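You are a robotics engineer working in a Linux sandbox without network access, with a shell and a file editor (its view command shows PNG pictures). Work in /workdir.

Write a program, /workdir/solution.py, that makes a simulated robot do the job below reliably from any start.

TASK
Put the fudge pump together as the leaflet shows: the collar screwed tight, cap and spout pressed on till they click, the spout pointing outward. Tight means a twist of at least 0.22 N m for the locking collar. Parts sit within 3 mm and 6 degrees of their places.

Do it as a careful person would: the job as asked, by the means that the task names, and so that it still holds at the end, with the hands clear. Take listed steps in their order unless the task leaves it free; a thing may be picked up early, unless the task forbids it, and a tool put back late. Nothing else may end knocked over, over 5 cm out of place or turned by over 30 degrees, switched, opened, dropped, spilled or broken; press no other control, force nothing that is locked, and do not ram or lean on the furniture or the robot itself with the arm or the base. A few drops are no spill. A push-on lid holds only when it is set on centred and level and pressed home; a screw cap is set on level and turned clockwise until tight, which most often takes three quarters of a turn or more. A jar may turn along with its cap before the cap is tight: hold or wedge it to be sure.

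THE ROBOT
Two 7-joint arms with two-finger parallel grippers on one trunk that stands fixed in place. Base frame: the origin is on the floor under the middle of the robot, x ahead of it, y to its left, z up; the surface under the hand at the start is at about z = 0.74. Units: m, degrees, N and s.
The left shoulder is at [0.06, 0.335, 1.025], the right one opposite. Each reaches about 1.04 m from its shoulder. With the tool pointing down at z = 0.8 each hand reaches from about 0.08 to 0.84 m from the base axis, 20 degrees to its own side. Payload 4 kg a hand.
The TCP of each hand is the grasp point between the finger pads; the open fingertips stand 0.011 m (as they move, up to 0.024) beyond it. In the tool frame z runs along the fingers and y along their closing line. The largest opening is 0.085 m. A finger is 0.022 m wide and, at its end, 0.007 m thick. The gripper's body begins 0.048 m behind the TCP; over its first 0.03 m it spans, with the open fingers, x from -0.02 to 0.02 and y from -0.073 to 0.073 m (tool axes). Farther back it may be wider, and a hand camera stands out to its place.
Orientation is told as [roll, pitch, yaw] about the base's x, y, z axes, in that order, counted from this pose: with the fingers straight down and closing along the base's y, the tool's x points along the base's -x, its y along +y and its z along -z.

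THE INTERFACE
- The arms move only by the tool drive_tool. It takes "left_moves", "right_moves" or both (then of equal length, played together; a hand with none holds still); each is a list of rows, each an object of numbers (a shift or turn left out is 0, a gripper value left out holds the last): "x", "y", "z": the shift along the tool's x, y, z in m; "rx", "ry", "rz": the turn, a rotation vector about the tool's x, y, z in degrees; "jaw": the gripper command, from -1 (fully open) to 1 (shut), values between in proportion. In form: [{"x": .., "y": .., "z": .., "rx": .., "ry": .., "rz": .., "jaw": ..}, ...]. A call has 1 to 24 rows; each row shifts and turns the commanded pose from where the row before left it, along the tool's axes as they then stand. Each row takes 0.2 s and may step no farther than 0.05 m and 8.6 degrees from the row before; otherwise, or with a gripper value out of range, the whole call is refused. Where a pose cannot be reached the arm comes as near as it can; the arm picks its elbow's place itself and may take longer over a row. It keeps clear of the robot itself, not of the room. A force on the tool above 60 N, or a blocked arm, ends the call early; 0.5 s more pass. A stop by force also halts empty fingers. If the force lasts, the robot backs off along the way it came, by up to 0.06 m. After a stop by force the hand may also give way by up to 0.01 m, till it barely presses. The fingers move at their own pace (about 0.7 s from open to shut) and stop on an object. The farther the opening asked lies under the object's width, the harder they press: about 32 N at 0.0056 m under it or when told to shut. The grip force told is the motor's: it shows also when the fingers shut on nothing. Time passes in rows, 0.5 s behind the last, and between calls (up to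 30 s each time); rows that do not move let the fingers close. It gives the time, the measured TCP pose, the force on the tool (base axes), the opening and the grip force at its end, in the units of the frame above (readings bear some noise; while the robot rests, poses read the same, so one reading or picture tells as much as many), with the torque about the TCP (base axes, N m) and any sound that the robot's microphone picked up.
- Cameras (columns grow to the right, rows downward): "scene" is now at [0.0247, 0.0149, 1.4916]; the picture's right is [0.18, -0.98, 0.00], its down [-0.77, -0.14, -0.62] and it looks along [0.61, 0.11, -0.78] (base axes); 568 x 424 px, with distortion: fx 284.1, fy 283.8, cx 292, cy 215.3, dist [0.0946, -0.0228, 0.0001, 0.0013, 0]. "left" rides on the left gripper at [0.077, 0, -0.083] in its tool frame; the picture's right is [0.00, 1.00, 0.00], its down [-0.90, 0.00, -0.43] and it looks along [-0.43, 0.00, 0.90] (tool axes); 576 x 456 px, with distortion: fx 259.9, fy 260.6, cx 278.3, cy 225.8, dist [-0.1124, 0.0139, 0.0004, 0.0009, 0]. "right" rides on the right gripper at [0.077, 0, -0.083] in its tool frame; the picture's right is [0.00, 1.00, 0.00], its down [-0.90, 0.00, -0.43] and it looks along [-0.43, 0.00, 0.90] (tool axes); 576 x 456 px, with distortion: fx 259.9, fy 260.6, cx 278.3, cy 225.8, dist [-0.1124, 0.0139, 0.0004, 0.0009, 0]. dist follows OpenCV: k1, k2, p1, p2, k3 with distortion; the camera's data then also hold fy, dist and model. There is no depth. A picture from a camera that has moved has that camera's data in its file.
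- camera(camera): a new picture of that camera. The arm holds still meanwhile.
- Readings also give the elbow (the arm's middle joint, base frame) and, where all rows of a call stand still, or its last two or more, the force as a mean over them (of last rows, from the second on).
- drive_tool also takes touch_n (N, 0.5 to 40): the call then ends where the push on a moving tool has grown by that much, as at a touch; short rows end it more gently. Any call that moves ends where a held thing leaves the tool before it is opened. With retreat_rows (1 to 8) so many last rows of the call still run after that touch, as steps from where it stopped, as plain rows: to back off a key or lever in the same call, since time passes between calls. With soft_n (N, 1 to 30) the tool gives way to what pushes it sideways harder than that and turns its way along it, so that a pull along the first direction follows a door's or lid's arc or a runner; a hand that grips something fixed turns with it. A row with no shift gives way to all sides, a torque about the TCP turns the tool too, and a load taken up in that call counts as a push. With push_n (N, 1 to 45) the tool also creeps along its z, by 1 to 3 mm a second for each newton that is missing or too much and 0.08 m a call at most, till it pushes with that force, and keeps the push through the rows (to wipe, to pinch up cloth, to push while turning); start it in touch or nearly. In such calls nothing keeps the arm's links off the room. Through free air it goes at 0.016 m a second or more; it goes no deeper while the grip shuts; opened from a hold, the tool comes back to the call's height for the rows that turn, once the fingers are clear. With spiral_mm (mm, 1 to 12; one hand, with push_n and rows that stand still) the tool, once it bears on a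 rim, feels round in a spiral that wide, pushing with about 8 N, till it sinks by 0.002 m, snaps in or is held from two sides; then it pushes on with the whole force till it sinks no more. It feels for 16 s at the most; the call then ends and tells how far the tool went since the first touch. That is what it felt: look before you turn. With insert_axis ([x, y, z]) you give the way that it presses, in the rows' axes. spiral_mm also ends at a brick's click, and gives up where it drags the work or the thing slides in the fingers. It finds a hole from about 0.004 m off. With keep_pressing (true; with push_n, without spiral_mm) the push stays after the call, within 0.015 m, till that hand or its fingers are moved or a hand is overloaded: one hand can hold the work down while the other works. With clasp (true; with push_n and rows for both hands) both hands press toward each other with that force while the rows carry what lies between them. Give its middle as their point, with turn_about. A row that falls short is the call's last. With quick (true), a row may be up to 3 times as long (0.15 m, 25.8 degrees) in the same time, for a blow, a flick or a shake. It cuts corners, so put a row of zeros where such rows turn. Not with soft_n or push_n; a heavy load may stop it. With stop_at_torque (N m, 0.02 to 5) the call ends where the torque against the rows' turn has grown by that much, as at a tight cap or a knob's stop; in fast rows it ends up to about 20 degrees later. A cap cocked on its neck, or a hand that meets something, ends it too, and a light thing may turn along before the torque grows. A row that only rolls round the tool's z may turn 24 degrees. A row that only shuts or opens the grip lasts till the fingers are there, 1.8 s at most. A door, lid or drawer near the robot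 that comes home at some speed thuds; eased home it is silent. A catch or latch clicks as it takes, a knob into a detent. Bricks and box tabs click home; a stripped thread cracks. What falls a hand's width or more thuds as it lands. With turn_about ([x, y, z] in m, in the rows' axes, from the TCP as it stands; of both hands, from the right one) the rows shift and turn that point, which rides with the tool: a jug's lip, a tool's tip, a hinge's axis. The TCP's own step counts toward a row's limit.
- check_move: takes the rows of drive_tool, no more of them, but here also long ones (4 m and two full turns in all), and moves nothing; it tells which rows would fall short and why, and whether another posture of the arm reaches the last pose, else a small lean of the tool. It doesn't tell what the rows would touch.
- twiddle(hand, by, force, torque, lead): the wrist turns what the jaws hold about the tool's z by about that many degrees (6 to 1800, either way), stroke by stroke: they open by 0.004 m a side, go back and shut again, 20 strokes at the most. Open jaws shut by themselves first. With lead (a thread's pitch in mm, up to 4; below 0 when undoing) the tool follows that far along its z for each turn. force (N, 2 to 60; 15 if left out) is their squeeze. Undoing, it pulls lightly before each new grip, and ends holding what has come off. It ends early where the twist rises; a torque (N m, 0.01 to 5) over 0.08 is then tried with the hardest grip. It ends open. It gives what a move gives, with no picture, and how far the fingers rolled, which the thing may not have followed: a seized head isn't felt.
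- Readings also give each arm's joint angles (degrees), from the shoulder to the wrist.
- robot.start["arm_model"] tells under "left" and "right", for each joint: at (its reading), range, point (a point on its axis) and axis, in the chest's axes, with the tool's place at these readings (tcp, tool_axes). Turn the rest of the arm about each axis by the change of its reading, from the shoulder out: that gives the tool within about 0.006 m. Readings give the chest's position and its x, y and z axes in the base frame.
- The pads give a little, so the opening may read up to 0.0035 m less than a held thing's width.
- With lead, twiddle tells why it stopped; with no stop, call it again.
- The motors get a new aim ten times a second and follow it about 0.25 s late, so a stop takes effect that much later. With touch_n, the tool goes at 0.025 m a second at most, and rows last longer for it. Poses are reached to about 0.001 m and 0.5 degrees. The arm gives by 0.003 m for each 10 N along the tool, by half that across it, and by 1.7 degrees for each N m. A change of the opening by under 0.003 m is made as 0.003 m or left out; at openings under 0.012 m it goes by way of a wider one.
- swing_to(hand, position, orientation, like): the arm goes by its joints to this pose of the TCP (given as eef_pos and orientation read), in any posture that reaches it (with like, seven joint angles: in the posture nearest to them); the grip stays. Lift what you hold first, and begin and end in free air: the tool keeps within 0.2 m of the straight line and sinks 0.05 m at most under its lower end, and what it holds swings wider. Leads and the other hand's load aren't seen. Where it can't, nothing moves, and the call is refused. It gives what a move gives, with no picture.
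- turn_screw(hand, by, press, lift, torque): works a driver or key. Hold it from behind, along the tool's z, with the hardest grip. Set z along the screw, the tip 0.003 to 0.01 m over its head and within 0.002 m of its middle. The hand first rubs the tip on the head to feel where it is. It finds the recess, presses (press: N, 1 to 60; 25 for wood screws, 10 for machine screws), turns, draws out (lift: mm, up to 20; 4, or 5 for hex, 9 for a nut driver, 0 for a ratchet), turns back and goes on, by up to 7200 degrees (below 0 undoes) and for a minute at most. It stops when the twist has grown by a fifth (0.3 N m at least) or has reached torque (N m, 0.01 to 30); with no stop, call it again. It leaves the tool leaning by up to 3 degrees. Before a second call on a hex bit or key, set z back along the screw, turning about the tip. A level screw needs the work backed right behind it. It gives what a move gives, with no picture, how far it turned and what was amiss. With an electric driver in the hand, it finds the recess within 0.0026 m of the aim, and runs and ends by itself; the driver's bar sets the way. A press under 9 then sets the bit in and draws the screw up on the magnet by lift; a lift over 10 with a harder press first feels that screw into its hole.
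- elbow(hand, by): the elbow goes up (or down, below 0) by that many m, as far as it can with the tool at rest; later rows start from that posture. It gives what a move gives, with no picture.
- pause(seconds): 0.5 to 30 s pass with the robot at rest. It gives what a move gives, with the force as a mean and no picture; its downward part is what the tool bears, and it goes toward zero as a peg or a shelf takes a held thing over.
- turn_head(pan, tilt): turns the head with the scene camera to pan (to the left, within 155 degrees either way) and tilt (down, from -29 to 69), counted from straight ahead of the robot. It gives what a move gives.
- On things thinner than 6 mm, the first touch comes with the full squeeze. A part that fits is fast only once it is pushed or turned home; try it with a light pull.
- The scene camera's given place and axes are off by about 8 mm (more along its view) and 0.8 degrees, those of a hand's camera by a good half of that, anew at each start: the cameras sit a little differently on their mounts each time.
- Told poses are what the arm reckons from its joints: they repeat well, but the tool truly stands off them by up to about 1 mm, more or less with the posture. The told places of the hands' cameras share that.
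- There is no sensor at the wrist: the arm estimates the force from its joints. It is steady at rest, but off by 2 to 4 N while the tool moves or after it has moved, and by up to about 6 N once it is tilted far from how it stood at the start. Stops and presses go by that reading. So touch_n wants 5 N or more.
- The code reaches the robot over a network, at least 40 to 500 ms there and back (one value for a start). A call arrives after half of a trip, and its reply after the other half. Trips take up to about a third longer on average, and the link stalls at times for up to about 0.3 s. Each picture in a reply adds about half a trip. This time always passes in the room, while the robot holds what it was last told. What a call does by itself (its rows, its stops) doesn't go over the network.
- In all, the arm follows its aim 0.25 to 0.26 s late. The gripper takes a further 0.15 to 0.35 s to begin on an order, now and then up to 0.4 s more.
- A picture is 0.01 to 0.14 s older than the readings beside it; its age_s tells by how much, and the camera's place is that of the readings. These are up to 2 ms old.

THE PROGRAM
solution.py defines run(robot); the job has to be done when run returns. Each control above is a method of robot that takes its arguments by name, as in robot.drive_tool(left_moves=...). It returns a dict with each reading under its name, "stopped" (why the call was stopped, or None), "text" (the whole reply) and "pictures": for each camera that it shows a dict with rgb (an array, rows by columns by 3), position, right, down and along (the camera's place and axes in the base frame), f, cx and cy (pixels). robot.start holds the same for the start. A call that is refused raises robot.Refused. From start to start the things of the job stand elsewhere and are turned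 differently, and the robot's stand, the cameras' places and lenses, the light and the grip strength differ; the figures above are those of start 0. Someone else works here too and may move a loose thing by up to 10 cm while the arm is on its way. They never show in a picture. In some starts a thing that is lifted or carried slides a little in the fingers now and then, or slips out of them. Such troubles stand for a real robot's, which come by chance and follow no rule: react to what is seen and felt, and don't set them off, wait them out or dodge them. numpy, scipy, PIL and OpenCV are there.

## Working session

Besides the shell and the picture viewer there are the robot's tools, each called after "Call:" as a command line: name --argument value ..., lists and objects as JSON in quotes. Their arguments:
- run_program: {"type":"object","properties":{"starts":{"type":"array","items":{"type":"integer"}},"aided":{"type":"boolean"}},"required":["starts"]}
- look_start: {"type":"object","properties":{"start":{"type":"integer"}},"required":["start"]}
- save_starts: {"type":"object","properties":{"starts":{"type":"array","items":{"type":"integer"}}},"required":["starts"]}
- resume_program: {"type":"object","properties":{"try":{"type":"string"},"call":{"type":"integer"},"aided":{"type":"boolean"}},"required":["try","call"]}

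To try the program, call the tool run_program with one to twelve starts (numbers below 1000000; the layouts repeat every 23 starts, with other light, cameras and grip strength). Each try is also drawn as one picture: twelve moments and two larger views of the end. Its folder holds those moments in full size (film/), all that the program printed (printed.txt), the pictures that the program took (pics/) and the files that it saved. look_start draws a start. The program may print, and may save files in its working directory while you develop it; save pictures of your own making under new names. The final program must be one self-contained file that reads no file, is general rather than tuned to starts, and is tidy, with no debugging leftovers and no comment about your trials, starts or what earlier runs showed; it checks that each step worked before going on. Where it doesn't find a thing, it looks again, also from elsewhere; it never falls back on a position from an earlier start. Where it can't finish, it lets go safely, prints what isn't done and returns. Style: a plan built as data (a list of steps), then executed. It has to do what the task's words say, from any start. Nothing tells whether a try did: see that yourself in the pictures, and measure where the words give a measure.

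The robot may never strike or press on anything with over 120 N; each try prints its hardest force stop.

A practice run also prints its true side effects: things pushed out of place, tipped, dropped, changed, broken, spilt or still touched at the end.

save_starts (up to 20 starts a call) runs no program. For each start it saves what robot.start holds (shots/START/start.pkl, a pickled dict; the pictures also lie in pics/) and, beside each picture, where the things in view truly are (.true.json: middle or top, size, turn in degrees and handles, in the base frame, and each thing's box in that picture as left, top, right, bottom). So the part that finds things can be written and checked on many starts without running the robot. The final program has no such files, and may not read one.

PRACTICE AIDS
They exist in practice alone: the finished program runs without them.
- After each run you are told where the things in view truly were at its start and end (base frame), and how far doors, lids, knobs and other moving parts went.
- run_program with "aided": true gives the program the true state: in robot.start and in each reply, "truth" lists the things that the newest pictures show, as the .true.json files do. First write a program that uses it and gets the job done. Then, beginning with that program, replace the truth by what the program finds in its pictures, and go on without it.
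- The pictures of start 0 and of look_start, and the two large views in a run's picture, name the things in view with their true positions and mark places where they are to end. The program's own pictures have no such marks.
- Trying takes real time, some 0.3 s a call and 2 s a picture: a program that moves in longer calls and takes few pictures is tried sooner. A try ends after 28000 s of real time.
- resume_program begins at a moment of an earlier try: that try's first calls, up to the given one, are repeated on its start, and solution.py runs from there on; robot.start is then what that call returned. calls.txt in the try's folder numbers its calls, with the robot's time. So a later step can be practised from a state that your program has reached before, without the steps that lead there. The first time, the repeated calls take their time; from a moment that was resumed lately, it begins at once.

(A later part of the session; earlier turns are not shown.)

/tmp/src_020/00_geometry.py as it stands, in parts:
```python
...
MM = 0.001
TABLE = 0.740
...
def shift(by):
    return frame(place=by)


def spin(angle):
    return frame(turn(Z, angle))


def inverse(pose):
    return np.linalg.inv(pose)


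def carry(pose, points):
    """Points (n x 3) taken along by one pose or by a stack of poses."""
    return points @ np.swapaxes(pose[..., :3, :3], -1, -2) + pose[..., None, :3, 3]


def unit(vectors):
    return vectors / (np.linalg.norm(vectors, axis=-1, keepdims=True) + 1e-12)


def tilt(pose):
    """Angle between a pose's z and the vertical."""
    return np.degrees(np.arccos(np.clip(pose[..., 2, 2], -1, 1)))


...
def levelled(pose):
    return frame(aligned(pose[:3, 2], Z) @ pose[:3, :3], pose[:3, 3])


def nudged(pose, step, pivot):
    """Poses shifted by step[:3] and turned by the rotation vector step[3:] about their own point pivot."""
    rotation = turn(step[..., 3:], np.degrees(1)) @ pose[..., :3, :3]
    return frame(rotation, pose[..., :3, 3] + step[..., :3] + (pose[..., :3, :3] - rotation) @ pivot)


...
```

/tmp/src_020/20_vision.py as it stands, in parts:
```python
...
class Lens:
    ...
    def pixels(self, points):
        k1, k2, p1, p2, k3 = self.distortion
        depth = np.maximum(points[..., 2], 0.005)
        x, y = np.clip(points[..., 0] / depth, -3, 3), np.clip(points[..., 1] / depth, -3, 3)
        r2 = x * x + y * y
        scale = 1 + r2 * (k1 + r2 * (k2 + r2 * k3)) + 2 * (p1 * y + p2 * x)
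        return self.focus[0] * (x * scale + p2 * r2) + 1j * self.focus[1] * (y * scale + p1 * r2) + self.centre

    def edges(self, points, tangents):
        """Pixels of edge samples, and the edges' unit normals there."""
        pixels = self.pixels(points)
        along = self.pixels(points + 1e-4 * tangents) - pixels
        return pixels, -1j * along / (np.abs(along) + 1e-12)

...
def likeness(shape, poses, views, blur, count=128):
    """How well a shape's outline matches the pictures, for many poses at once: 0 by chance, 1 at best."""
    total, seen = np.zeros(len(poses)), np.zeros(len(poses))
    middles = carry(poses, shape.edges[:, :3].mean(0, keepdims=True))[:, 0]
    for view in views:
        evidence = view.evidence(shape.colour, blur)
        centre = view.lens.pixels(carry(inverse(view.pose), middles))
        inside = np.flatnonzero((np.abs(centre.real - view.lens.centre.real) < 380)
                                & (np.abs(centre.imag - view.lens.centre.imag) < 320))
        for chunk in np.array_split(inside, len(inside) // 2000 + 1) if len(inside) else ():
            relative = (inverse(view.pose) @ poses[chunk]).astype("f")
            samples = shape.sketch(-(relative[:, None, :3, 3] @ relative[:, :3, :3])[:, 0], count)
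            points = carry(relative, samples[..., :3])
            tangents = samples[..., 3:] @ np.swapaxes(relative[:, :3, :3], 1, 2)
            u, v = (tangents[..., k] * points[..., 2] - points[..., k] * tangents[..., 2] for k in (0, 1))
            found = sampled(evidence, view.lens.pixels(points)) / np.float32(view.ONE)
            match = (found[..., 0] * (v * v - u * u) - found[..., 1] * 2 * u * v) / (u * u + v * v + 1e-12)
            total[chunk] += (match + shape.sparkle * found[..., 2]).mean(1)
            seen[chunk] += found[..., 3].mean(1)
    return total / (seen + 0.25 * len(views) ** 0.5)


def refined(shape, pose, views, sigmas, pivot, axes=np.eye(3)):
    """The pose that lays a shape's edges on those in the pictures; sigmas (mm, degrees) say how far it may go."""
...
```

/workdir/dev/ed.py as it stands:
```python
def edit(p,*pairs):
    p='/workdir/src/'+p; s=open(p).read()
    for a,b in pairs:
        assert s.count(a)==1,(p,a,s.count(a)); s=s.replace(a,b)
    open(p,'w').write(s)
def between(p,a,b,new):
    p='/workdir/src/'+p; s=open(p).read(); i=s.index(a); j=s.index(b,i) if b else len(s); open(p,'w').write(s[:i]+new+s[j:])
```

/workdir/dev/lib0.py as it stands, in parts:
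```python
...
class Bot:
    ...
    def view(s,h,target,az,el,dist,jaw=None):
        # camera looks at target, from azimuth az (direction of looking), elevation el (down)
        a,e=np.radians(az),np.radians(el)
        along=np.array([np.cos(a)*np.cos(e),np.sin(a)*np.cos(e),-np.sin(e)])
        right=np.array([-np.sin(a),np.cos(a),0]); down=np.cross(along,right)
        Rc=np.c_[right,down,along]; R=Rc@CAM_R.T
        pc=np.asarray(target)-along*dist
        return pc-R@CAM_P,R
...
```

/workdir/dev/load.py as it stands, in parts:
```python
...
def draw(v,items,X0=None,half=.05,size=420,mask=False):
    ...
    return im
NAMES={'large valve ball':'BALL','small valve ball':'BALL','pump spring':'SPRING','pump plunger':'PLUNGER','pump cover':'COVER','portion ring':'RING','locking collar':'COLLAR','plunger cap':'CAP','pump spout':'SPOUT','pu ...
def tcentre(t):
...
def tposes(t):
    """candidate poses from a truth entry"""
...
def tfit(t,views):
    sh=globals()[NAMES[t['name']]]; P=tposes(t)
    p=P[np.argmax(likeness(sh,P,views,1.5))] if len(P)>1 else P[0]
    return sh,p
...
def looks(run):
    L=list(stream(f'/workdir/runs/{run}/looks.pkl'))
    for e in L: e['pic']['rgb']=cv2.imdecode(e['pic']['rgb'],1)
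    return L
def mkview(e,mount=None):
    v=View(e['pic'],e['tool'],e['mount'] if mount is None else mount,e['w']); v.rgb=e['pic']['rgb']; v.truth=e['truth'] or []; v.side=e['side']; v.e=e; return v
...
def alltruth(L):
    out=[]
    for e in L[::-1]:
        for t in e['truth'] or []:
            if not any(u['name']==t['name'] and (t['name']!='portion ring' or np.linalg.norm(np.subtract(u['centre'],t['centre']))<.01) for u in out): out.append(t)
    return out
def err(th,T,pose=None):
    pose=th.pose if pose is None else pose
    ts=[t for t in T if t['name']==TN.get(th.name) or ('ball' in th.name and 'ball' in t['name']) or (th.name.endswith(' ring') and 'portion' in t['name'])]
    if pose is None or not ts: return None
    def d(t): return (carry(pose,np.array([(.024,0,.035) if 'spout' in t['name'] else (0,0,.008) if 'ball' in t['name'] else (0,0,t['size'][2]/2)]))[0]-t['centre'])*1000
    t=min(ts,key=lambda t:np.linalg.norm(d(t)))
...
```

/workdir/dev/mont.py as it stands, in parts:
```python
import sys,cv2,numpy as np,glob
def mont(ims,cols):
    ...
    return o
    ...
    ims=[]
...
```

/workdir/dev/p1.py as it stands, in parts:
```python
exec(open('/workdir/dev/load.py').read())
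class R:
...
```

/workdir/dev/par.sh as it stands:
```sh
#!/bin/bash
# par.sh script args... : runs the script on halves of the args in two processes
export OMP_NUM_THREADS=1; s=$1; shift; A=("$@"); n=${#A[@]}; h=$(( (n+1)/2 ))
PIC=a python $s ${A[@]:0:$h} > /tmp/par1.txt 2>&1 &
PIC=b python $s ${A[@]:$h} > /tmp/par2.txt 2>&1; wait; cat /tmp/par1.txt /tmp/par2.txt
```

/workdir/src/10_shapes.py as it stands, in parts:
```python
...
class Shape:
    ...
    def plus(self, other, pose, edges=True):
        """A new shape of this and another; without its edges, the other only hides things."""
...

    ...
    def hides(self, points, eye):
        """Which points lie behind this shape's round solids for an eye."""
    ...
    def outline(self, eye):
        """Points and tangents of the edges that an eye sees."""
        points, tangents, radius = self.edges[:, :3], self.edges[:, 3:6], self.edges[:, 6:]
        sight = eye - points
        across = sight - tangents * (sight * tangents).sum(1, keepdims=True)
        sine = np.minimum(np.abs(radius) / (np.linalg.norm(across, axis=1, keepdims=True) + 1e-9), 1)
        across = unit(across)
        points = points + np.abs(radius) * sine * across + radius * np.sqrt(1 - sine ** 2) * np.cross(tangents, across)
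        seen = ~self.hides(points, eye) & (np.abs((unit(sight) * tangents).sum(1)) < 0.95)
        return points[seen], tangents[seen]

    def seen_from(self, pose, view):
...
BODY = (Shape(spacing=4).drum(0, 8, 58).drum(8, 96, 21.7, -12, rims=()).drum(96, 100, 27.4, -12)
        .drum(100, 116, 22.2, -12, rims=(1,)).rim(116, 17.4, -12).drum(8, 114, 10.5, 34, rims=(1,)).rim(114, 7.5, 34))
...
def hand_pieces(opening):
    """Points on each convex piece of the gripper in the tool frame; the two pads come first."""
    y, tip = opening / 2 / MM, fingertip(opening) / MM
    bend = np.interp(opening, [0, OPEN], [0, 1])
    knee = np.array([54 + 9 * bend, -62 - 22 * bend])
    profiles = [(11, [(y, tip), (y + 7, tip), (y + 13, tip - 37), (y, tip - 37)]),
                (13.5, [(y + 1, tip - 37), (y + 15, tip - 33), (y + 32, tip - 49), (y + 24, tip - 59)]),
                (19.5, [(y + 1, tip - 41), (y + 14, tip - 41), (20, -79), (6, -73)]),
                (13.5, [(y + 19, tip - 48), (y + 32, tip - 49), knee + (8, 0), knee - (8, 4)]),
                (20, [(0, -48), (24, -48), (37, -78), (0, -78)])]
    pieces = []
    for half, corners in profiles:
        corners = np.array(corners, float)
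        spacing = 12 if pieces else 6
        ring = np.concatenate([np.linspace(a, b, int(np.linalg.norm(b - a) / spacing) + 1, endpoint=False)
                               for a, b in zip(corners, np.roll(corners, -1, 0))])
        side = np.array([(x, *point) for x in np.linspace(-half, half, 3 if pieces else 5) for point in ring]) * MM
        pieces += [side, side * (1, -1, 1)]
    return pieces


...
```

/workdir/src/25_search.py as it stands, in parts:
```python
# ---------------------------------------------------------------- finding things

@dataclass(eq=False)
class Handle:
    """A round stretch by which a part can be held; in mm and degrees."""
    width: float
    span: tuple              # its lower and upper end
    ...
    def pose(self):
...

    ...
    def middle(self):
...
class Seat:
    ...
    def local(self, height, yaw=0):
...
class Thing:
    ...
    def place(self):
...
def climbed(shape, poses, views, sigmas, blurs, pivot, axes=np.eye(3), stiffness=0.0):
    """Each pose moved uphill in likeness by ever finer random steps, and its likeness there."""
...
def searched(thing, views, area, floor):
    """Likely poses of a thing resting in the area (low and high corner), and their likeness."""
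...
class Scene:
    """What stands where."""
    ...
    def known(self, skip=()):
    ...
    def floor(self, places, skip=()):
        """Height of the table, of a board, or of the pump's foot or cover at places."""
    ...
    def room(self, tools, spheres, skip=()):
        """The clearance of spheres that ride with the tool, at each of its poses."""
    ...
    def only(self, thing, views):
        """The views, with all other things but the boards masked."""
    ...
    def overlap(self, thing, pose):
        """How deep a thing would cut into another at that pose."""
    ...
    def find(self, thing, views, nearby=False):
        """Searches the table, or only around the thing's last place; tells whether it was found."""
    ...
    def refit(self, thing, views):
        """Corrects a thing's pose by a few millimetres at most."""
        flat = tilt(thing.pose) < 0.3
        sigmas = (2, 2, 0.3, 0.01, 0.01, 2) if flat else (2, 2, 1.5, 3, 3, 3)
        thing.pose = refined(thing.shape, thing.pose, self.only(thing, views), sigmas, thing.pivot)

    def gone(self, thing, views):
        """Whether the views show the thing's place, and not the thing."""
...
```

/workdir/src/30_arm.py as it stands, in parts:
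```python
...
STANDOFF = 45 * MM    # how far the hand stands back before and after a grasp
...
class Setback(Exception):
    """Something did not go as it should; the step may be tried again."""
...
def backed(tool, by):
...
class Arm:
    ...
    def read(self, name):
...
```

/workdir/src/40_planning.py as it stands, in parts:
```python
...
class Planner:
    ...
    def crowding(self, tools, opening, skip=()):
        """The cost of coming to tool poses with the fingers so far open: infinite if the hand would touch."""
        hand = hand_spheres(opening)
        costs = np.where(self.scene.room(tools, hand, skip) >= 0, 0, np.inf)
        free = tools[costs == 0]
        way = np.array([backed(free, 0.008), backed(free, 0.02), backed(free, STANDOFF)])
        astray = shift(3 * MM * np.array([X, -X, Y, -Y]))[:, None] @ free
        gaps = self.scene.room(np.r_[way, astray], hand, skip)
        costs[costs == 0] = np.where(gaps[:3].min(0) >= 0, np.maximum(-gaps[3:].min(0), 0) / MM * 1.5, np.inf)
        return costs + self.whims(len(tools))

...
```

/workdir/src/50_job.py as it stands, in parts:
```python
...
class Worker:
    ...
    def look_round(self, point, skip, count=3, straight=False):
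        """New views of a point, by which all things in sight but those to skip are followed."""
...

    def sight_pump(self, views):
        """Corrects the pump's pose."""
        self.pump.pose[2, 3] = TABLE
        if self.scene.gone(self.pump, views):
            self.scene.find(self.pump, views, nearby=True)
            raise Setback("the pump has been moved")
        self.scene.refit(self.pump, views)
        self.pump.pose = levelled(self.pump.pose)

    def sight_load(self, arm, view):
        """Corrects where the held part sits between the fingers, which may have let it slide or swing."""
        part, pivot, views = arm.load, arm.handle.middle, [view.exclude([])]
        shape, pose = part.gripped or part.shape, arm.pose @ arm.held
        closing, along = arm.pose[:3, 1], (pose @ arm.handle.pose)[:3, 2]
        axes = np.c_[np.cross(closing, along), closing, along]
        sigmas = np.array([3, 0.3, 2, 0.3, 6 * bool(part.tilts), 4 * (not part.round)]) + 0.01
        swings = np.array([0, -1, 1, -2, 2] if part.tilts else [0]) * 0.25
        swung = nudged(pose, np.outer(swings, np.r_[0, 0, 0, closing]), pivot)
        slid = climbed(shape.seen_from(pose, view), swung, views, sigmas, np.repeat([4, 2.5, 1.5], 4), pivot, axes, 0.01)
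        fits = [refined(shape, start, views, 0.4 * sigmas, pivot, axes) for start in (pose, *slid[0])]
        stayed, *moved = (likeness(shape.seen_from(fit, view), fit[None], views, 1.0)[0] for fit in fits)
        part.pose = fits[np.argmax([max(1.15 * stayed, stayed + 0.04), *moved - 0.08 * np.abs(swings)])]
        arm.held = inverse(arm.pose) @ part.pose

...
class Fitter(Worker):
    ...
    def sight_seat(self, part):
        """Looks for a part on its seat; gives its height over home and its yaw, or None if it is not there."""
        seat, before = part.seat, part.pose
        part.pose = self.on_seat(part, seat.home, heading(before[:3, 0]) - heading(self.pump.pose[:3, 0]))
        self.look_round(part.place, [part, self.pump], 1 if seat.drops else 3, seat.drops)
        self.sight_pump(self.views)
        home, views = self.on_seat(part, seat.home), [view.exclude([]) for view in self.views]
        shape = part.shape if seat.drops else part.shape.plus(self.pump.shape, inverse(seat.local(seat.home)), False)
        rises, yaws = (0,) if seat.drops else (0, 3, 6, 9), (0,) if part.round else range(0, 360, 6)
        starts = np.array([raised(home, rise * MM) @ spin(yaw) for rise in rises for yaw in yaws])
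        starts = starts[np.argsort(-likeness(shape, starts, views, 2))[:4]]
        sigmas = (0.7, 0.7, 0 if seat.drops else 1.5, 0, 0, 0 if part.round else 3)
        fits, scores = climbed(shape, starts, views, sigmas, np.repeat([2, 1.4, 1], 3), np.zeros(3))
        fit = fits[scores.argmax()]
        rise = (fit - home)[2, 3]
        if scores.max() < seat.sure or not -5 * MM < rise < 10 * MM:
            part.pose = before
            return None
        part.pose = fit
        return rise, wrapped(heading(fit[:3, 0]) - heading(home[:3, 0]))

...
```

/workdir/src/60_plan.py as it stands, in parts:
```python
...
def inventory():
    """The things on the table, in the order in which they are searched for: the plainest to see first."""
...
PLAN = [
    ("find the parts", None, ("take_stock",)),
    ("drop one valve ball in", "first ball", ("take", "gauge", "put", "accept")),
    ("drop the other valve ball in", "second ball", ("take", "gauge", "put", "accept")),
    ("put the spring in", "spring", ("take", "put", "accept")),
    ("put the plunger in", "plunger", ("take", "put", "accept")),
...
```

```bash
cd /workdir; cat > /tmp/e.py <<'EOF'
exec(open('/workdir/dev/ed.py').read())
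edit('10_shapes.py',("spacing = 12 if pieces else 6","spacing = 8 if pieces else 6"))
edit('40_planning.py',
("""        way = np.array([backed(free, 0.008), backed(free, 0.02), backed(free, STANDOFF)])
        astray = shift(3 * MM * np.array([X, -X, Y, -Y]))[:, None] @ free
        gaps = self.scene.room(np.r_[way, astray], hand, skip)
        costs[costs == 0] = np.where(gaps[:3].min(0) >= 0, np.maximum(-gaps[3:].min(0), 0) / MM * 1.5, np.inf)
""","""        way = self.scene.room(np.array([backed(free, by) for by in (0.008, 0.02, 0.032, STANDOFF + 0.005)]), hand, skip)
        astray = self.scene.room(shift(3 * MM * np.array([X, -X, Y, -Y]))[:, None] @ free, hand, skip)
        costs[costs == 0] = np.where(way.min(0) >= 0, np.maximum(-astray.min(0), 0) / MM * 1.5, np.inf)
"""))
EOF
python /tmp/e.py
cat > dev/q1.py <<'EOF'
exec(open('/workdir/dev/load.py').read())
# pump refit from perturbed priors
def new(S,views):
    th=S.pump; masked=S.only(th,views); old=th.pose
    starts=nudged(old,np.outer(np.radians([0,-8,8]),np.r_[0,0,0,Z]),np.zeros(3))
    shoved=climbed(th.shape,starts,masked,(2.5,2.5,0,0,0,3),np.repeat([5,3,1.5],4),th.pivot)
    fits=[refined(th.shape,s,masked,(2,2,.3,.01,.01,2),th.pivot) for s in (old,shoved[0][shoved[1].argmax()])]
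    sc=likeness(th.shape,np.array(fits),masked,1.0,256)
    return fits,sc
rng=np.random.default_rng(1); out=[]
for run in sys.argv[1:]:
    L=looks(run); S=Scene(inventory()); shape=BODY; done=[]
    for k,step in enumerate([p for p in PLAN if p[1]]):
        es=[e for e in L if e['step']==step[0]]; part=S.named[step[1]]
        ld=[e for e in es if e['load']]
        if not ld: continue
        groups=[('load',[ld[-3] if len(part.seat.mouths)==2 else ld[-2]])]+[('seat',es[-1:] if part.seat.drops else es[-3:])]
        if step[1]=='collar': groups.append(('tight',[es[-5]]))
        for tag,g in groups:
            if tag=='load' and step[1]=='cover': continue
            V=[mkview(e) for e in g]; e=g[-1]
            T=[t for t in e['truth'] or [] if t['name']=='pump body']
            if not T: continue
            for t in S.things: t.pose=e['poses'].get(t.name)
            if e['load']: part.pose=e['tool']@e['held']
            S.pump.shape=shape; true=tposes(T[0])[0]; true[2,3]=TABLE
            for mag in (0,1,2):
                d=np.r_[unit(rng.normal(size=2))*3*mag*MM,0,0,0,np.radians(rng.choice([-1,1])*4*mag)]
                S.pump.pose=nudged(true,d,np.zeros(3)) if mag else e['poses']['body'].copy()
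                g_=S.gone(S.pump,V)
                fits,sc=new(S,V)
                er=[max(np.linalg.norm((carry(f,np.array([[-.012,0,.116],[.034,0,.114]]))-carry(true,np.array([[-.012,0,.116],[.034,0,.114]])))[:,:2],axis=1))*1000 for f in fits]
                out.append((run,step[1],tag,mag,g_,*er,*sc))
        if not part.seat.drops: shape=shape.plus(part.shape,part.seat.local(part.seat.home))
pickle.dump(out,open(f'/tmp/q1_{__import__("os").environ.get("PIC","a")}.pkl','wb'))
EOF
time dev/par.sh dev/q1.py 024_start{48,49,51,52,54,55,57,59} 021_start{23,27,30,44}
cat > /tmp/a.py <<'EOF'
import pickle,numpy as np
o=pickle.load(open('/tmp/q1_a.pkl','rb'))+pickle.load(open('/tmp/q1_b.pkl','rb'))
for mag in(0,1,2):
    a=np.array([r[4:] for r in o if r[3]==mag],float); print('mag',mag,len(a),'gone',a[:,0].sum())
    for nm,e in [('old',a[:,1]),('climb',a[:,2])]+[(f'x{m}',np.where(a[:,4]>m*a[:,3],a[:,2],a[:,1])) for m in(1,1.05,1.1,1.2)]:
        print('  ',nm,np.percentile(e,[50,90,97,100]).round(1),(e>2).sum())
for r in o:
    e=r[6] if r[8]>1.05*r[7] else r[5]
    if e>2: print(r[:5],np.round(r[5:],2))
EOF
python /tmp/a.py
```

```text
mag 0 240 gone 0.0
   old [0.7 1.7 2.2 4.5] 13
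   climb [ 0.8  2.4  5.4 12.6] 32
   x1 [ 0.7  1.9  4.3 11.3] 20
   x1.05 [ 0.7  1.7  2.3 11.3] 14
   x1.1 [ 0.7  1.7  2.2 11.3] 12
   x1.2 [ 0.7  1.7  2.2 11.3] 12
mag 1 240 gone 0.0
   old [1.7 3.6 4.6 5.6] 106
   climb [ 0.8  2.3  5.8 13.7] 34
   x1 [ 0.7  2.3  5.8 13.7] 33
   x1.05 [ 0.9  2.6  4.6 13.7] 47
   x1.1 [ 0.9  2.8  3.9 13.7] 56
   x1.2 [ 1.1  3.2  4.  13.7] 78
mag 2 240 gone 0.0
   old [ 7.   9.7 10.7 11.8] 238
   climb [ 0.8  2.4  6.6 12.7] 35
   x1 [ 0.8  2.5  6.5 12.7] 35
   x1.05 [ 0.8  2.8  6.8 12.5] 37
   x1.1 [ 0.8  3.6  6.8 12.5] 41
   x1.2 [ 0.8  4.5  7.1 12.5] 48
('024_start48', 'cover', 'seat', 1, False) [2.24 1.76 0.2  0.21]
('024_start48', 'first ring', 'load', 1, np.False_) [2.01 1.9  0.48 0.48]
('024_start48', 'spout', 'load', 0, False) [2.15 2.44 0.3  0.31]
('024_start48', 'spout', 'load', 1, False) [2.33 2.51 0.31 0.31]
('024_start48', 'spout', 'load', 2, False) [7.02 2.52 0.3  0.31]
('024_start48', 'spout', 'seat', 1, np.False_) [3.33 2.92 0.49 0.5 ]
('024_start48', 'spout', 'seat', 2, np.False_) [8.47 2.78 0.25 0.5 ]
('024_start49', 'first ball', 'seat', 1, np.False_) [2.65 0.79 0.55 0.56]
('024_start49', 'second ball', 'seat', 1, np.False_) [2.89 0.44 0.61 0.64]
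('024_start49', 'plunger', 'seat', 1, np.False_) [2.18 1.95 0.56 0.58]
('024_start49', 'cover', 'seat', 0, False) [ 2.53 12.64  0.21  0.21]
('024_start49', 'cover', 'seat', 1, False) [ 4.56 12.66  0.2   0.21]
('024_start49', 'cover', 'seat', 2, False) [ 6.87 12.66  0.2   0.21]
('024_start49', 'collar', 'seat', 0, False) [2.35 2.35 0.5  0.5 ]
('024_start49', 'collar', 'seat', 1, False) [2.37 2.36 0.5  0.5 ]
('024_start49', 'collar', 'seat', 2, False) [6.35 2.36 0.13 0.5 ]
('024_start49', 'second ring', 'load', 1, np.False_) [1.97 2.03 0.37 0.39]
('024_start49', 'second ring', 'load', 2, np.False_) [6.43 2.03 0.33 0.39]
('024_start49', 'second ring', 'seat', 0, np.False_) [2.2  2.2  0.48 0.48]
('024_start49', 'second ring', 'seat', 1, np.False_) [2.19 2.2  0.48 0.48]
('024_start49', 'second ring', 'seat', 2, np.False_) [7.3  2.2  0.15 0.48]
('024_start49', 'cap', 'seat', 0, np.False_) [2.37 2.37 0.49 0.49]
('024_start49', 'cap', 'seat', 1, np.False_) [2.5  2.37 0.24 0.49]
('024_start49', 'cap', 'seat', 2, np.False_) [9.64 2.37 0.12 0.49]
('024_start51', 'plunger', 'load', 1, np.False_) [2.76 0.46 0.6  0.62]
('024_start51', 'cover', 'seat', 0, False) [0.38 7.44 0.21 0.22]
('024_start51', 'cover', 'seat', 1, False) [2.4  7.37 0.21 0.22]
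('024_start51', 'cover', 'seat', 2, False) [5.7  7.43 0.21 0.22]
('024_start51', 'spout', 'load', 2, False) [6.43 3.63 0.11 0.37]
('024_start52', 'cover', 'seat', 1, False) [3.15 5.55 0.18 0.2 ]
('024_start52', 'cover', 'seat', 2, False) [5.98 5.56 0.19 0.2 ]
('024_start52', 'collar', 'tight', 0, False) [2.02 2.04 0.28 0.28]
('024_start52', 'collar', 'tight', 1, False) [2.63 2.04 0.18 0.28]
('024_start52', 'collar', 'tight', 2, False) [6.33 2.04 0.24 0.28]
('024_start52', 'spout', 'load', 2, False) [4.13 0.77 0.34 0.35]
('024_start54', 'plunger', 'load', 0, False) [2.74 2.5  0.   0.  ]
('024_start54', 'plunger', 'load', 1, False) [3.95 5.84 0.   0.  ]
('024_start54', 'plunger', 'load', 2, False) [10.68  9.7   0.    0.  ]
('024_start54', 'cover', 'seat', 1, False) [4.58 8.77 0.19 0.2 ]
('024_start54', 'cover', 'seat', 2, False) [5.81 8.77 0.16 0.2 ]
('024_start54', 'first ring', 'load', 1, np.False_) [2.12 2.07 0.47 0.47]
('024_start54', 'first ring', 'load', 2, np.False_) [7.18 2.05 0.4  0.47]
('024_start54', 'cap', 'load', 0, np.False_) [2.17 2.17 0.49 0.49]
('024_start54', 'cap', 'load', 1, np.False_) [2.44 2.46 0.49 0.49]
('024_start54', 'cap', 'load', 2, np.False_) [6.65 2.46 0.21 0.49]
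('024_start54', 'spout', 'load', 0, False) [3.16 3.14 0.34 0.34]
('024_start54', 'spout', 'load', 1, False) [2.96 2.89 0.34 0.34]
('024_start54', 'spout', 'load', 2, False) [7.93 2.89 0.32 0.34]
('024_start55', 'cover', 'seat', 0, False) [0.3  4.5  0.2  0.21]
('024_start55', 'cover', 'seat', 1, False) [2.87 4.36 0.21 0.21]
('024_start55', 'cover', 'seat', 2, False) [6.53 4.39 0.18 0.21]
('024_start55', 'collar', 'tight', 1, False) [3.09 2.01 0.18 0.3 ]
('024_start55', 'collar', 'tight', 2, False) [9.45 2.02 0.07 0.3 ]
('024_start55', 'second ring', 'load', 1, np.False_) [2.23 0.37 0.47 0.47]
('024_start55', 'spout', 'load', 1, False) [3.24 4.49 0.32 0.34]
('024_start55', 'spout', 'load', 2, False) [8.03 4.5  0.32 0.34]
('024_start55', 'spout', 'seat', 1, np.False_) [2.02 2.33 0.47 0.54]
('024_start55', 'spout', 'seat', 2, np.False_) [7.07 2.36 0.22 0.54]
('024_start57', 'cover', 'seat', 1, False) [2.65 4.09 0.17 0.17]
('024_start57', 'cover', 'seat', 2, False) [6.95 4.05 0.14 0.17]
('024_start57', 'collar', 'load', 1, np.False_) [3.19 2.48 0.47 0.47]
('024_start57', 'collar', 'load', 2, np.False_) [5.47 2.61 0.26 0.47]
('024_start57', 'collar', 'seat', 1, False) [2.4  0.95 0.46 0.47]
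('024_start57', 'collar', 'tight', 2, False) [5.21 2.86 0.11 0.32]
('024_start57', 'spout', 'load', 1, False) [2.33 2.34 0.34 0.34]
('024_start57', 'spout', 'load', 2, False) [4.77 2.34 0.34 0.34]
('024_start57', 'spout', 'seat', 1, np.False_) [2.7  0.97 0.5  0.51]
('024_start59', 'first ball', 'seat', 1, np.False_) [3.46 0.57 0.56 0.58]
('024_start59', 'second ball', 'seat', 1, np.False_) [2.55 3.63 0.53 0.53]
('024_start59', 'cover', 'seat', 1, False) [1.74 7.13 0.19 0.2 ]
('024_start59', 'cover', 'seat', 2, False) [7.8  7.06 0.12 0.2 ]
('024_start59', 'collar', 'tight', 0, False) [2.13 2.13 0.3  0.31]
('024_start59', 'collar', 'tight', 1, False) [3.32 2.13 0.19 0.31]
('024_start59', 'collar', 'tight', 2, False) [9.11 2.11 0.11 0.31]
('024_start59', 'spout', 'load', 2, False) [3.34 9.14 0.36 0.35]
('021_start23', 'plunger', 'load', 0, np.False_) [2.04 2.09 0.46 0.46]
('021_start23', 'plunger', 'load', 1, np.False_) [5.58 2.09 0.34 0.46]
('021_start23', 'plunger', 'load', 2, np.False_) [7.65 2.1  0.3  0.46]
('021_start23', 'cover', 'seat', 1, False) [5.47 5.84 0.14 0.18]
('021_start23', 'cover', 'seat', 2, False) [6.56 5.94 0.18 0.18]
('021_start23', 'spout', 'load', 2, False) [5.19 6.69 0.17 0.36]
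('021_start27', 'first ball', 'seat', 1, np.False_) [2.34 0.58 0.54 0.56]
('021_start27', 'cover', 'seat', 1, False) [2.59 5.82 0.19 0.19]
('021_start27', 'cover', 'seat', 2, False) [5.62 5.87 0.18 0.19]
('021_start27', 'first ring', 'load', 1, np.False_) [3.85 1.65 0.36 0.37]
('021_start27', 'spout', 'load', 2, False) [3.69 0.94 0.33 0.33]
('021_start30', 'plunger', 'load', 0, False) [ 0.31 11.32 -0.    0.03]
('021_start30', 'plunger', 'load', 1, False) [5.290e+00 1.373e+01 1.000e-02 3.000e-02]
('021_start30', 'plunger', 'load', 2, False) [10.73 12.48  0.    0.03]
('021_start30', 'cover', 'seat', 1, False) [4.14 6.12 0.18 0.2 ]
('021_start30', 'cover', 'seat', 2, False) [4.74 6.19 0.2  0.2 ]
('021_start30', 'spout', 'load', 2, False) [8.71 5.02 0.27 0.32]
('021_start44', 'second ball', 'seat', 1, np.False_) [2.17 0.45 0.57 0.59]
('021_start44', 'spring', 'load', 1, np.False_) [2.82 0.2  0.55 0.56]
('021_start44', 'cover', 'seat', 1, False) [2.89 3.86 0.21 0.2 ]
('021_start44', 'cover', 'seat', 2, False) [5.61 3.84 0.17 0.2 ]
('021_start44', 'first ring', 'load', 1, np.False_) [2.74 0.47 0.4  0.41]
('021_start44', 'spout', 'load', 1, False) [2.09 2.01 0.34 0.34]
real	0m49.548s
user	1m37.843s
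sys	0m0.449s
```

```bash
cd /workdir; cat > /tmp/a.py <<'EOF'
import pickle,numpy as np
o=pickle.load(open('/tmp/q1_a.pkl','rb'))+pickle.load(open('/tmp/q1_b.pkl','rb'))
for mag in(0,1,2):
    a=np.array([r[4:] for r in o if r[3]==mag and r[8]>0.05],float); print('mag',mag,len(a),'gone',a[:,0].sum())
    for nm,e in [('old',a[:,1]),('climb',a[:,2])]+[(f'+{m}',np.where(a[:,4]>m+a[:,3],a[:,2],a[:,1])) for m in(0.005,0.01,0.015,0.02,.03)]:
        print('  ',nm,np.percentile(e,[50,90,97,100]).round(1),(e>2.5).sum())
EOF
python /tmp/a.py
cat > /tmp/b.py <<'EOF'
exec(open('/workdir/dev/load.py').read())
ims=[]
for run in('024_start54','021_start30'):
    L=looks(run); S=Scene(inventory()); part=S.named['plunger']
    ld=[e for e in L if e['step'].startswith('put the plunger') and e['load']]
    e=ld[-2]; v=mkview(e)
    for t in S.things: t.pose=e['poses'].get(t.name)
    part.pose=e['tool']@e['held']; S.only(S.pump,[v])
    print(e['n'],len(ld),[t.name for t in S.known()])
    ims.append(draw(v,[(BODY,S.pump.pose)],size=576,mask=True))
cv2.imwrite('/workdir/pics/q.png',np.hstack(ims))
EOF
python /tmp/b.py
```

```text
mag 0 238 gone 0.0
   old [0.7 1.7 2.2 4.5] 4
   climb [ 0.7  2.2  5.  12.6] 17
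   +0.005 [0.7 1.7 2.4 7.4] 6
   +0.01 [0.7 1.7 2.2 7.4] 4
   +0.015 [0.7 1.6 2.1 3.2] 2
   +0.02 [0.7 1.6 2.1 3.2] 2
   +0.03 [0.7 1.6 2.1 3.2] 2
mag 1 238 gone 0.0
   old [1.7 3.6 4.6 5.6] 76
   climb [ 0.8  2.2  5.5 12.7] 18
   +0.005 [0.8 2.2 4.5 8.8] 15
   +0.01 [0.8 2.3 4.4 8.8] 17
   +0.015 [0.8 2.3 3.3 6.1] 19
   +0.02 [0.9 2.4 3.4 6.1] 21
   +0.03 [0.9 2.5 3.4 5.8] 24
mag 2 238 gone 0.0
   old [ 6.9  9.7 10.7 11.8] 236
   climb [ 0.8  2.4  5.9 12.7] 21
   +0.005 [0.8 2.4 5.5 8.8] 23
   +0.01 [0.8 2.5 5.9 8.8] 24
   +0.015 [0.8 2.5 5.9 8.8] 24
   +0.02 [0.8 2.5 6.5 8.8] 24
   +0.03 [0.8 3.  6.7 8.8] 27
515 12 ['leaflet', 'small board', 'large board', 'body', 'cover', 'first ring', 'second ring', 'cap', 'collar', 'plunger', 'spout']
326 2 ['leaflet', 'small board', 'large board', 'body', 'cover', 'first ring', 'second ring', 'cap', 'collar', 'plunger', 'spout']
```

View /workdir/pics/q.png

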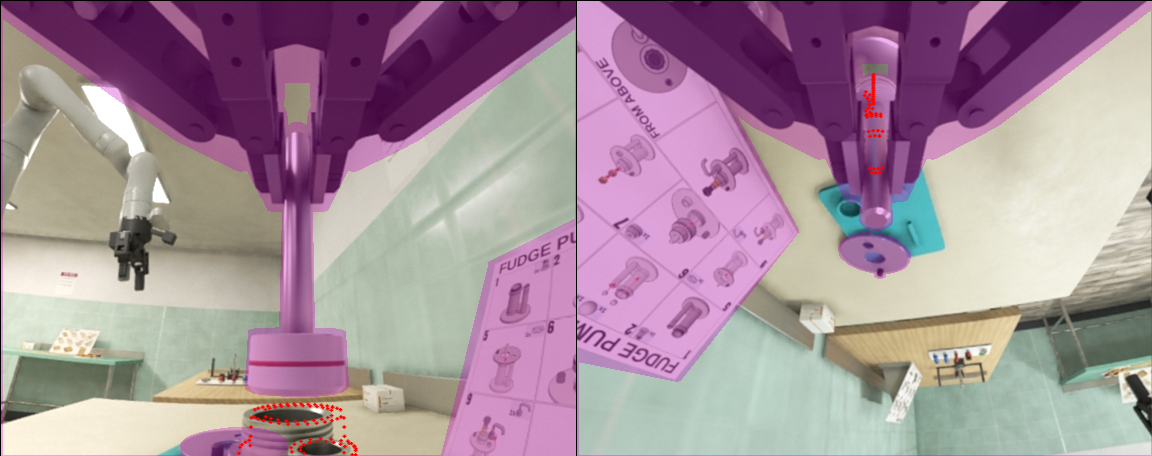

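```bash
cd /workdir; cat > /tmp/e.py <<'EOF'
exec(open('/workdir/dev/ed.py').read())
edit('20_vision.py',
("""    middles = carry(poses, shape.edges[:, :3].mean(0, keepdims=True))[:, 0]
""","""    middle = shape.edges[:, :3].mean(0, keepdims=True)
    middles, size = carry(poses, middle)[:, 0], np.linalg.norm(shape.edges[:, :3] - middle, axis=1).max()
"""),
("""        centre = view.lens.pixels(carry(inverse(view.pose), middles))
        inside = np.flatnonzero((np.abs(centre.real - view.lens.centre.real) < 380)
                                & (np.abs(centre.imag - view.lens.centre.imag) < 320))
""","""        x, y, depth = np.abs(carry(inverse(view.pose), middles)).T
        inside = np.flatnonzero((x < 1.4 * depth + size) & (y < 1.1 * depth + size))
"""))
edit('20_vision.py',("x, y, depth = np.abs(carry(inverse(view.pose), middles)).T","x, y, depth = carry(inverse(view.pose), middles).T"),
("(x < 1.4 * depth + size) & (y < 1.1 * depth + size)","(np.abs(x) < 1.4 * depth + size) & (np.abs(y) < 1.1 * depth + size)"))
between('50_job.py','    def sight_pump(','    def sight_load(','''    def sight_pump(self, views):
        """Corrects the pump's pose; it may have been shoved a little."""
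        pump = self.pump
        pump.pose[2, 3] = TABLE
        if self.scene.gone(pump, views):
            self.scene.find(pump, views, nearby=True)
            raise Setback("the pump has been moved")
        views, starts = self.scene.only(pump, views), pump.pose @ spin([0, -8, 8])
        shoved, scores = climbed(pump.shape, starts, views, (2.5, 2.5, 0, 0, 0, 3), np.repeat([5, 3, 1.5], 4), pump.pivot)
        fits = np.array([refined(pump.shape, start, views, FLAT_SIGMAS, pump.pivot)
                         for start in (pump.pose, shoved[scores.argmax()])])
        pump.pose = levelled(fits[np.argmax(likeness(pump.shape, fits, views, 1.0, 256) - (0, 0.015))])

''')
edit('25_search.py',("""        flat = tilt(thing.pose) < 0.3
        sigmas = (2, 2, 0.3, 0.01, 0.01, 2) if flat else (2, 2, 1.5, 3, 3, 3)
""","""        sigmas = FLAT_SIGMAS if tilt(thing.pose) < 0.3 else (2, 2, 1.5, 3, 3, 3)
"""),
("""finding things

@dataclass""","""finding things

FLAT_SIGMAS = (2, 2, 0.3, 0.01, 0.01, 2)    # how well the pose of an upright thing is known, in mm and degrees


@dataclass"""))
edit('50_job.py',("""        self.look_round(part.place, [part, self.pump], 1 if seat.drops else 3, seat.drops)
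""","""        point = carry(part.pose, part.handles[0].middle[None])[0]
        self.look_round(point, [part, self.pump], 1 if seat.drops else 3, seat.drops)
"""))
EOF
python /tmp/e.py
cat > dev/q2.py <<'EOF'
exec(open('/workdir/dev/load.py').read())
# table pose from the three inspection views
import os
out=[]
for run in sys.argv[1:]:
    L=looks(run)
    for step in [p for p in PLAN if p[1] and 'ball' not in p[1]]:
        es=[e for e in L if e['step']==step[0]][:3]
        if len(es)<3 or any(e['load'] for e in es): continue
        S=Scene(inventory()); th=S.named[step[1]]
        for t in S.things: t.pose=es[-1]['poses'].get(t.name)
        if th.pose is None: continue
        V=[mkview(e) for e in es]; T=alltruth(es)
        e0=err(th,T)
        if e0 is None or np.linalg.norm(e0[:3])>15: continue
        area=th.place[:2]+np.multiply.outer((0.02,0.14),[(-1,-1),(1,1)]); M=S.only(th,V)
        ps,sc=map(np.concatenate,zip(*[searched(th,M,a,lambda p:S.floor(p,[th])) for a in area]))
        sc=sc-[60*max(S.overlap(th,p)-1.5*MM,0) for p in ps]
        E=np.array([err(th,T,p) for p in ps]); k=sc.argmax(); th.pose=ps[k]; S.refit(th,V); e=err(th,T)
        out.append((run,th.name,E,sc,e))
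        tl=lambda a:np.minimum(a,180-a) if th.flips else a
        if abs(tl(e[3])-tl(e[4]))>3 or np.linalg.norm(e[:3])>3:
            g=np.abs(tl(E[:,3])-tl(E[:,4]))<3
            print(run,th.name,e.round(1)[:5],'best %.2f right %.2f'%(sc[k],sc[g].max(initial=0)),flush=True)
pickle.dump(out,open(f'/tmp/q2_{os.environ.get("PIC","a")}.pkl','wb')); print(len(out))
EOF
time dev/par.sh dev/q2.py 024_start{48,49,51,52,54,55,57,59} 021_start{23,27,30,35,39,42,44,45}
```

```text
024_start51 spout [  2.1   2.1   1.2  97.8 101. ] best 0.39 right 0.39
024_start52 second ring [-1.   0.6 -5.   0.  26. ] best 0.63 right 0.00
024_start55 cap [ 2.5 -0.7 -2.9 10.4  0. ] best 0.48 right 0.46
024_start55 spout [  1.1   1.1  -0.1  98.2 103. ] best 0.43 right 0.43
64
021_start23 spout [  1.1   0.7   0.9  95.8 101. ] best 0.44 right 0.44
021_start44 spout [  1.9  -0.1   0.3 105.7 110. ] best 0.41 right 0.00
47
real	1m20.718s
user	2m22.964s
sys	0m0.437s
```

```bash
cd /workdir; cat > /tmp/b.py <<'EOF'
exec(open('/workdir/dev/load.py').read())
rows=[]
for run,nm in(('024_start55','cap'),('024_start52','second ring')):
    L=looks(run); step=[p for p in PLAN if p[1]==nm][0]
    es=[e for e in L if e['step']==step[0]][:3]
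    S=Scene(inventory()); th=S.named[nm]
    for t in S.things: t.pose=es[-1]['poses'].get(t.name)
    V=[mkview(e) for e in es]; T=alltruth(es); print(err(th,T))
    t=min([t for t in T if nm.split()[-1] in t['name'].split()],key=lambda t:np.linalg.norm(th.place-t['centre'])); print(t['centre'],t['size'],t['tilt'],S.floor(np.array([t['centre'][:2]])))
    S.find(th,V,True); sh,p=tfit(t,S.only(th,V))
    print(likeness(sh,np.array([p,th.pose]),V,1.))
    rows.append(np.hstack([draw(v,[(sh,q)],t['centre'],.03,250) for v in V for q in (p,th.pose)]))
cv2.imwrite('/workdir/pics/q.png',np.vstack(rows))
EOF
python /tmp/b.py
```

```text
[ 0.13  0.63  0.51  0.    0.   82.71]
[0.513, 0.001, 0.764] [0.038, 0.038, 0.033] 0 [0.75]
[0.43 0.46]
[   1.33    0.62   -0.16  153.18   26.   -133.91]
[0.612, -0.132, 0.752] [0.026, 0.026, 0.014] 26 [0.74]
[0.54 0.57]
```

View /workdir/pics/q.png

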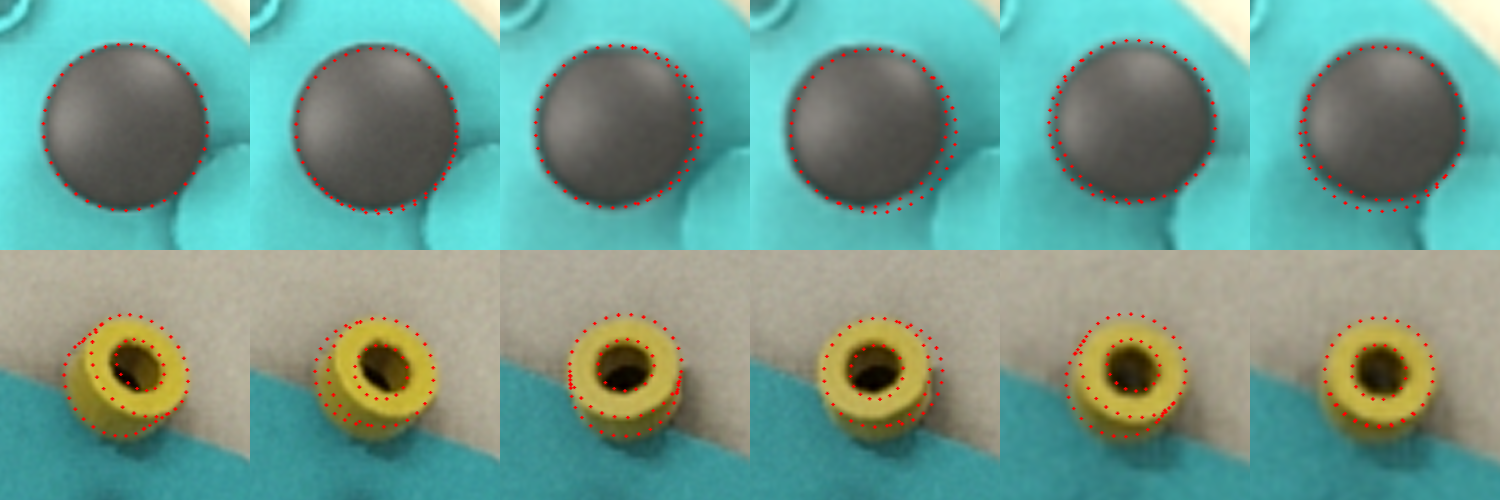

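```bash
cd /workdir; cat dev/h3.py; cat dev/s2.py; cat > /tmp/e.py <<'EOF'
exec(open('/workdir/dev/ed.py').read())
edit('10_shapes.py',
('''        """Points and tangents of the edges that an eye sees."""''','''        """Points and tangents of the edges that an eye sees; of a dark thing, only its silhouette."""'''),
("""        return points[seen], tangents[seen]
""","""        if self.colour == "dark":
            seen &= ~self.hides(points, 2 * points - eye)
        return points[seen], tangents[seen]
"""))
EOF
python /tmp/e.py
sed "s/if p\[1\] and 'ball' not in p\[1\]/if p[1]=='cap'/; s/if abs(tl(e\[3\])-tl(e\[4\]))>3 or np.linalg.norm(e\[:3\])>3:/if 1:/" dev/q2.py > /tmp/q2c.py;  dev/par.sh /tmp/q2c.py 024_start{48,49,51,52,54,55,57,59} 021_start{23,27,30,35,39,42,44,45}
```

```text
exec(open('/workdir/dev/load.py').read())
inv={t.name:t for t in inventory()}
def est(part,handle,tool,pose,view,shape,roll):
    pivot,views=handle.middle,[view.exclude([])]
    closing, along = tool[:3, 1], (pose @ handle.pose)[:3, 2]
    axes = np.c_[np.cross(closing, along), closing, along]
    sigmas = np.array([3, 0.3, 2, 0.3+roll*(not part.round), 6 * bool(part.tilts), 4 * (not part.round)]) + 0.01
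    swings=np.array([0,14,-14,28,-28])
    starts=nudged(pose,np.outer(np.radians(swings),np.r_[0,0,0,closing]),pivot)
    slid = climbed(shape.seen_from(pose, view), starts, views, sigmas, np.repeat([4, 2.5, 1.5], 4), pivot, axes, stiffness=0.01)[0]
    fits = [refined(shape, start, views, 0.4 * sigmas, pivot, axes) for start in (pose, *slid)]
    return fits,[likeness(shape.seen_from(fit, view), fit[None], views, 1.0)[0] for fit in fits]
names=sys.argv[1].split(','); roll=float(sys.argv[2])
for run in sorted(glob.glob('/workdir/runs/02[01]_*')):
    run=run.split('/')[-1]
    for e in looks(run):
        if not e['load'] or not any(n in e['load'] for n in names): continue
        part=inv[e['load']]; v=mkview(e); T=e['truth']
        handle=min(part.handles,key=lambda h:abs(h.width*MM-e['w'])); pose=e['tool']@e['held']
        fits,lk=est(part,handle,e['tool'],pose,v,part.shape,roll); es=[err(part,T,f) for f in fits]
        if es[0] is None: continue
        f=lambda x:f'{np.linalg.norm(x[:3]):4.1f},{min(abs(x[3]-x[4]),abs(180-x[3]-x[4])):2.0f}'+(f',{x[5]:2.0f}' if not part.round else '')
        h=e['held']
        print(f'{run[9:]} {e["n"]} {part.name[:6]} a{np.degrees(np.arctan2(h[0,2],-h[2,2])):.0f}',' | '.join(f'{l:.2f} {f(x)}' for l,x in zip(lk[:4],es)),'|',np.round(lk[4:],2))
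exec(open('/workdir/dev/load.py').read())
import os
os.makedirs('/workdir/dev/poses',exist_ok=True)
for run in sys.argv[1:]:
    L=looks(run); V,M=surveyviews(L); S=Scene(inventory()); T=alltruth(L); out=[]
    for th in S.things:
        ok=S.find(th,V); e=err(th,T)
        if not ok: out.append(f'{th.name} MISSING')
        elif e is not None and (np.abs(e[:3]).max()>2 or abs(e[3]-e[4])>3 and 'ball' not in th.name): out.append(f'{th.name} {e.round(1)}')
    print(run,rss(),'; '.join(out),flush=True)
    pickle.dump(dict(poses={t.name:t.pose for t in S.things},truth=T,mounts=M),open(f'/workdir/dev/poses/{int(run.split("start")[1])%23}.pkl','wb'))
    del V,L
024_start48 cap [-0.2  0.9 -0.5  0.   0. ] best 0.88 right 0.88
024_start49 cap [-1.8 -1.3 -0.5  0.   0. ] best 0.88 right 0.88
024_start51 cap [ 1.  -0.3 -0.6  0.   0. ] best 0.85 right 0.85
024_start52 cap [ 0.7 -0.1 -0.5  0.   0. ] best 0.80 right 0.80
024_start54 cap [-0.5  0.8 -0.6  0.   0. ] best 0.83 right 0.83
024_start55 cap [-0.  -0.1  0.5  0.   0. ] best 0.45 right 0.45
024_start57 cap [-0.1 -0.4 -0.5  0.   0. ] best 0.74 right 0.74
024_start59 cap [ 0.2  0.1 -0.5  0.   0. ] best 0.89 right 0.89
8
021_start23 cap [-0.1  0.5  0.6  0.   0. ] best 0.79 right 0.79
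021_start27 cap [ 0.3 -1.  -0.3  0.   0. ] best 0.85 right 0.85
021_start30 cap [ 0.7  0.3 -0.6  0.   0. ] best 0.87 right 0.87
021_start35 cap [ 0.2  0.6 -0.6  0.   0. ] best 0.89 right 0.89
021_start44 cap [ 0.6 -0.3 -0.4  0.   0. ] best 0.89 right 0.89
5
```

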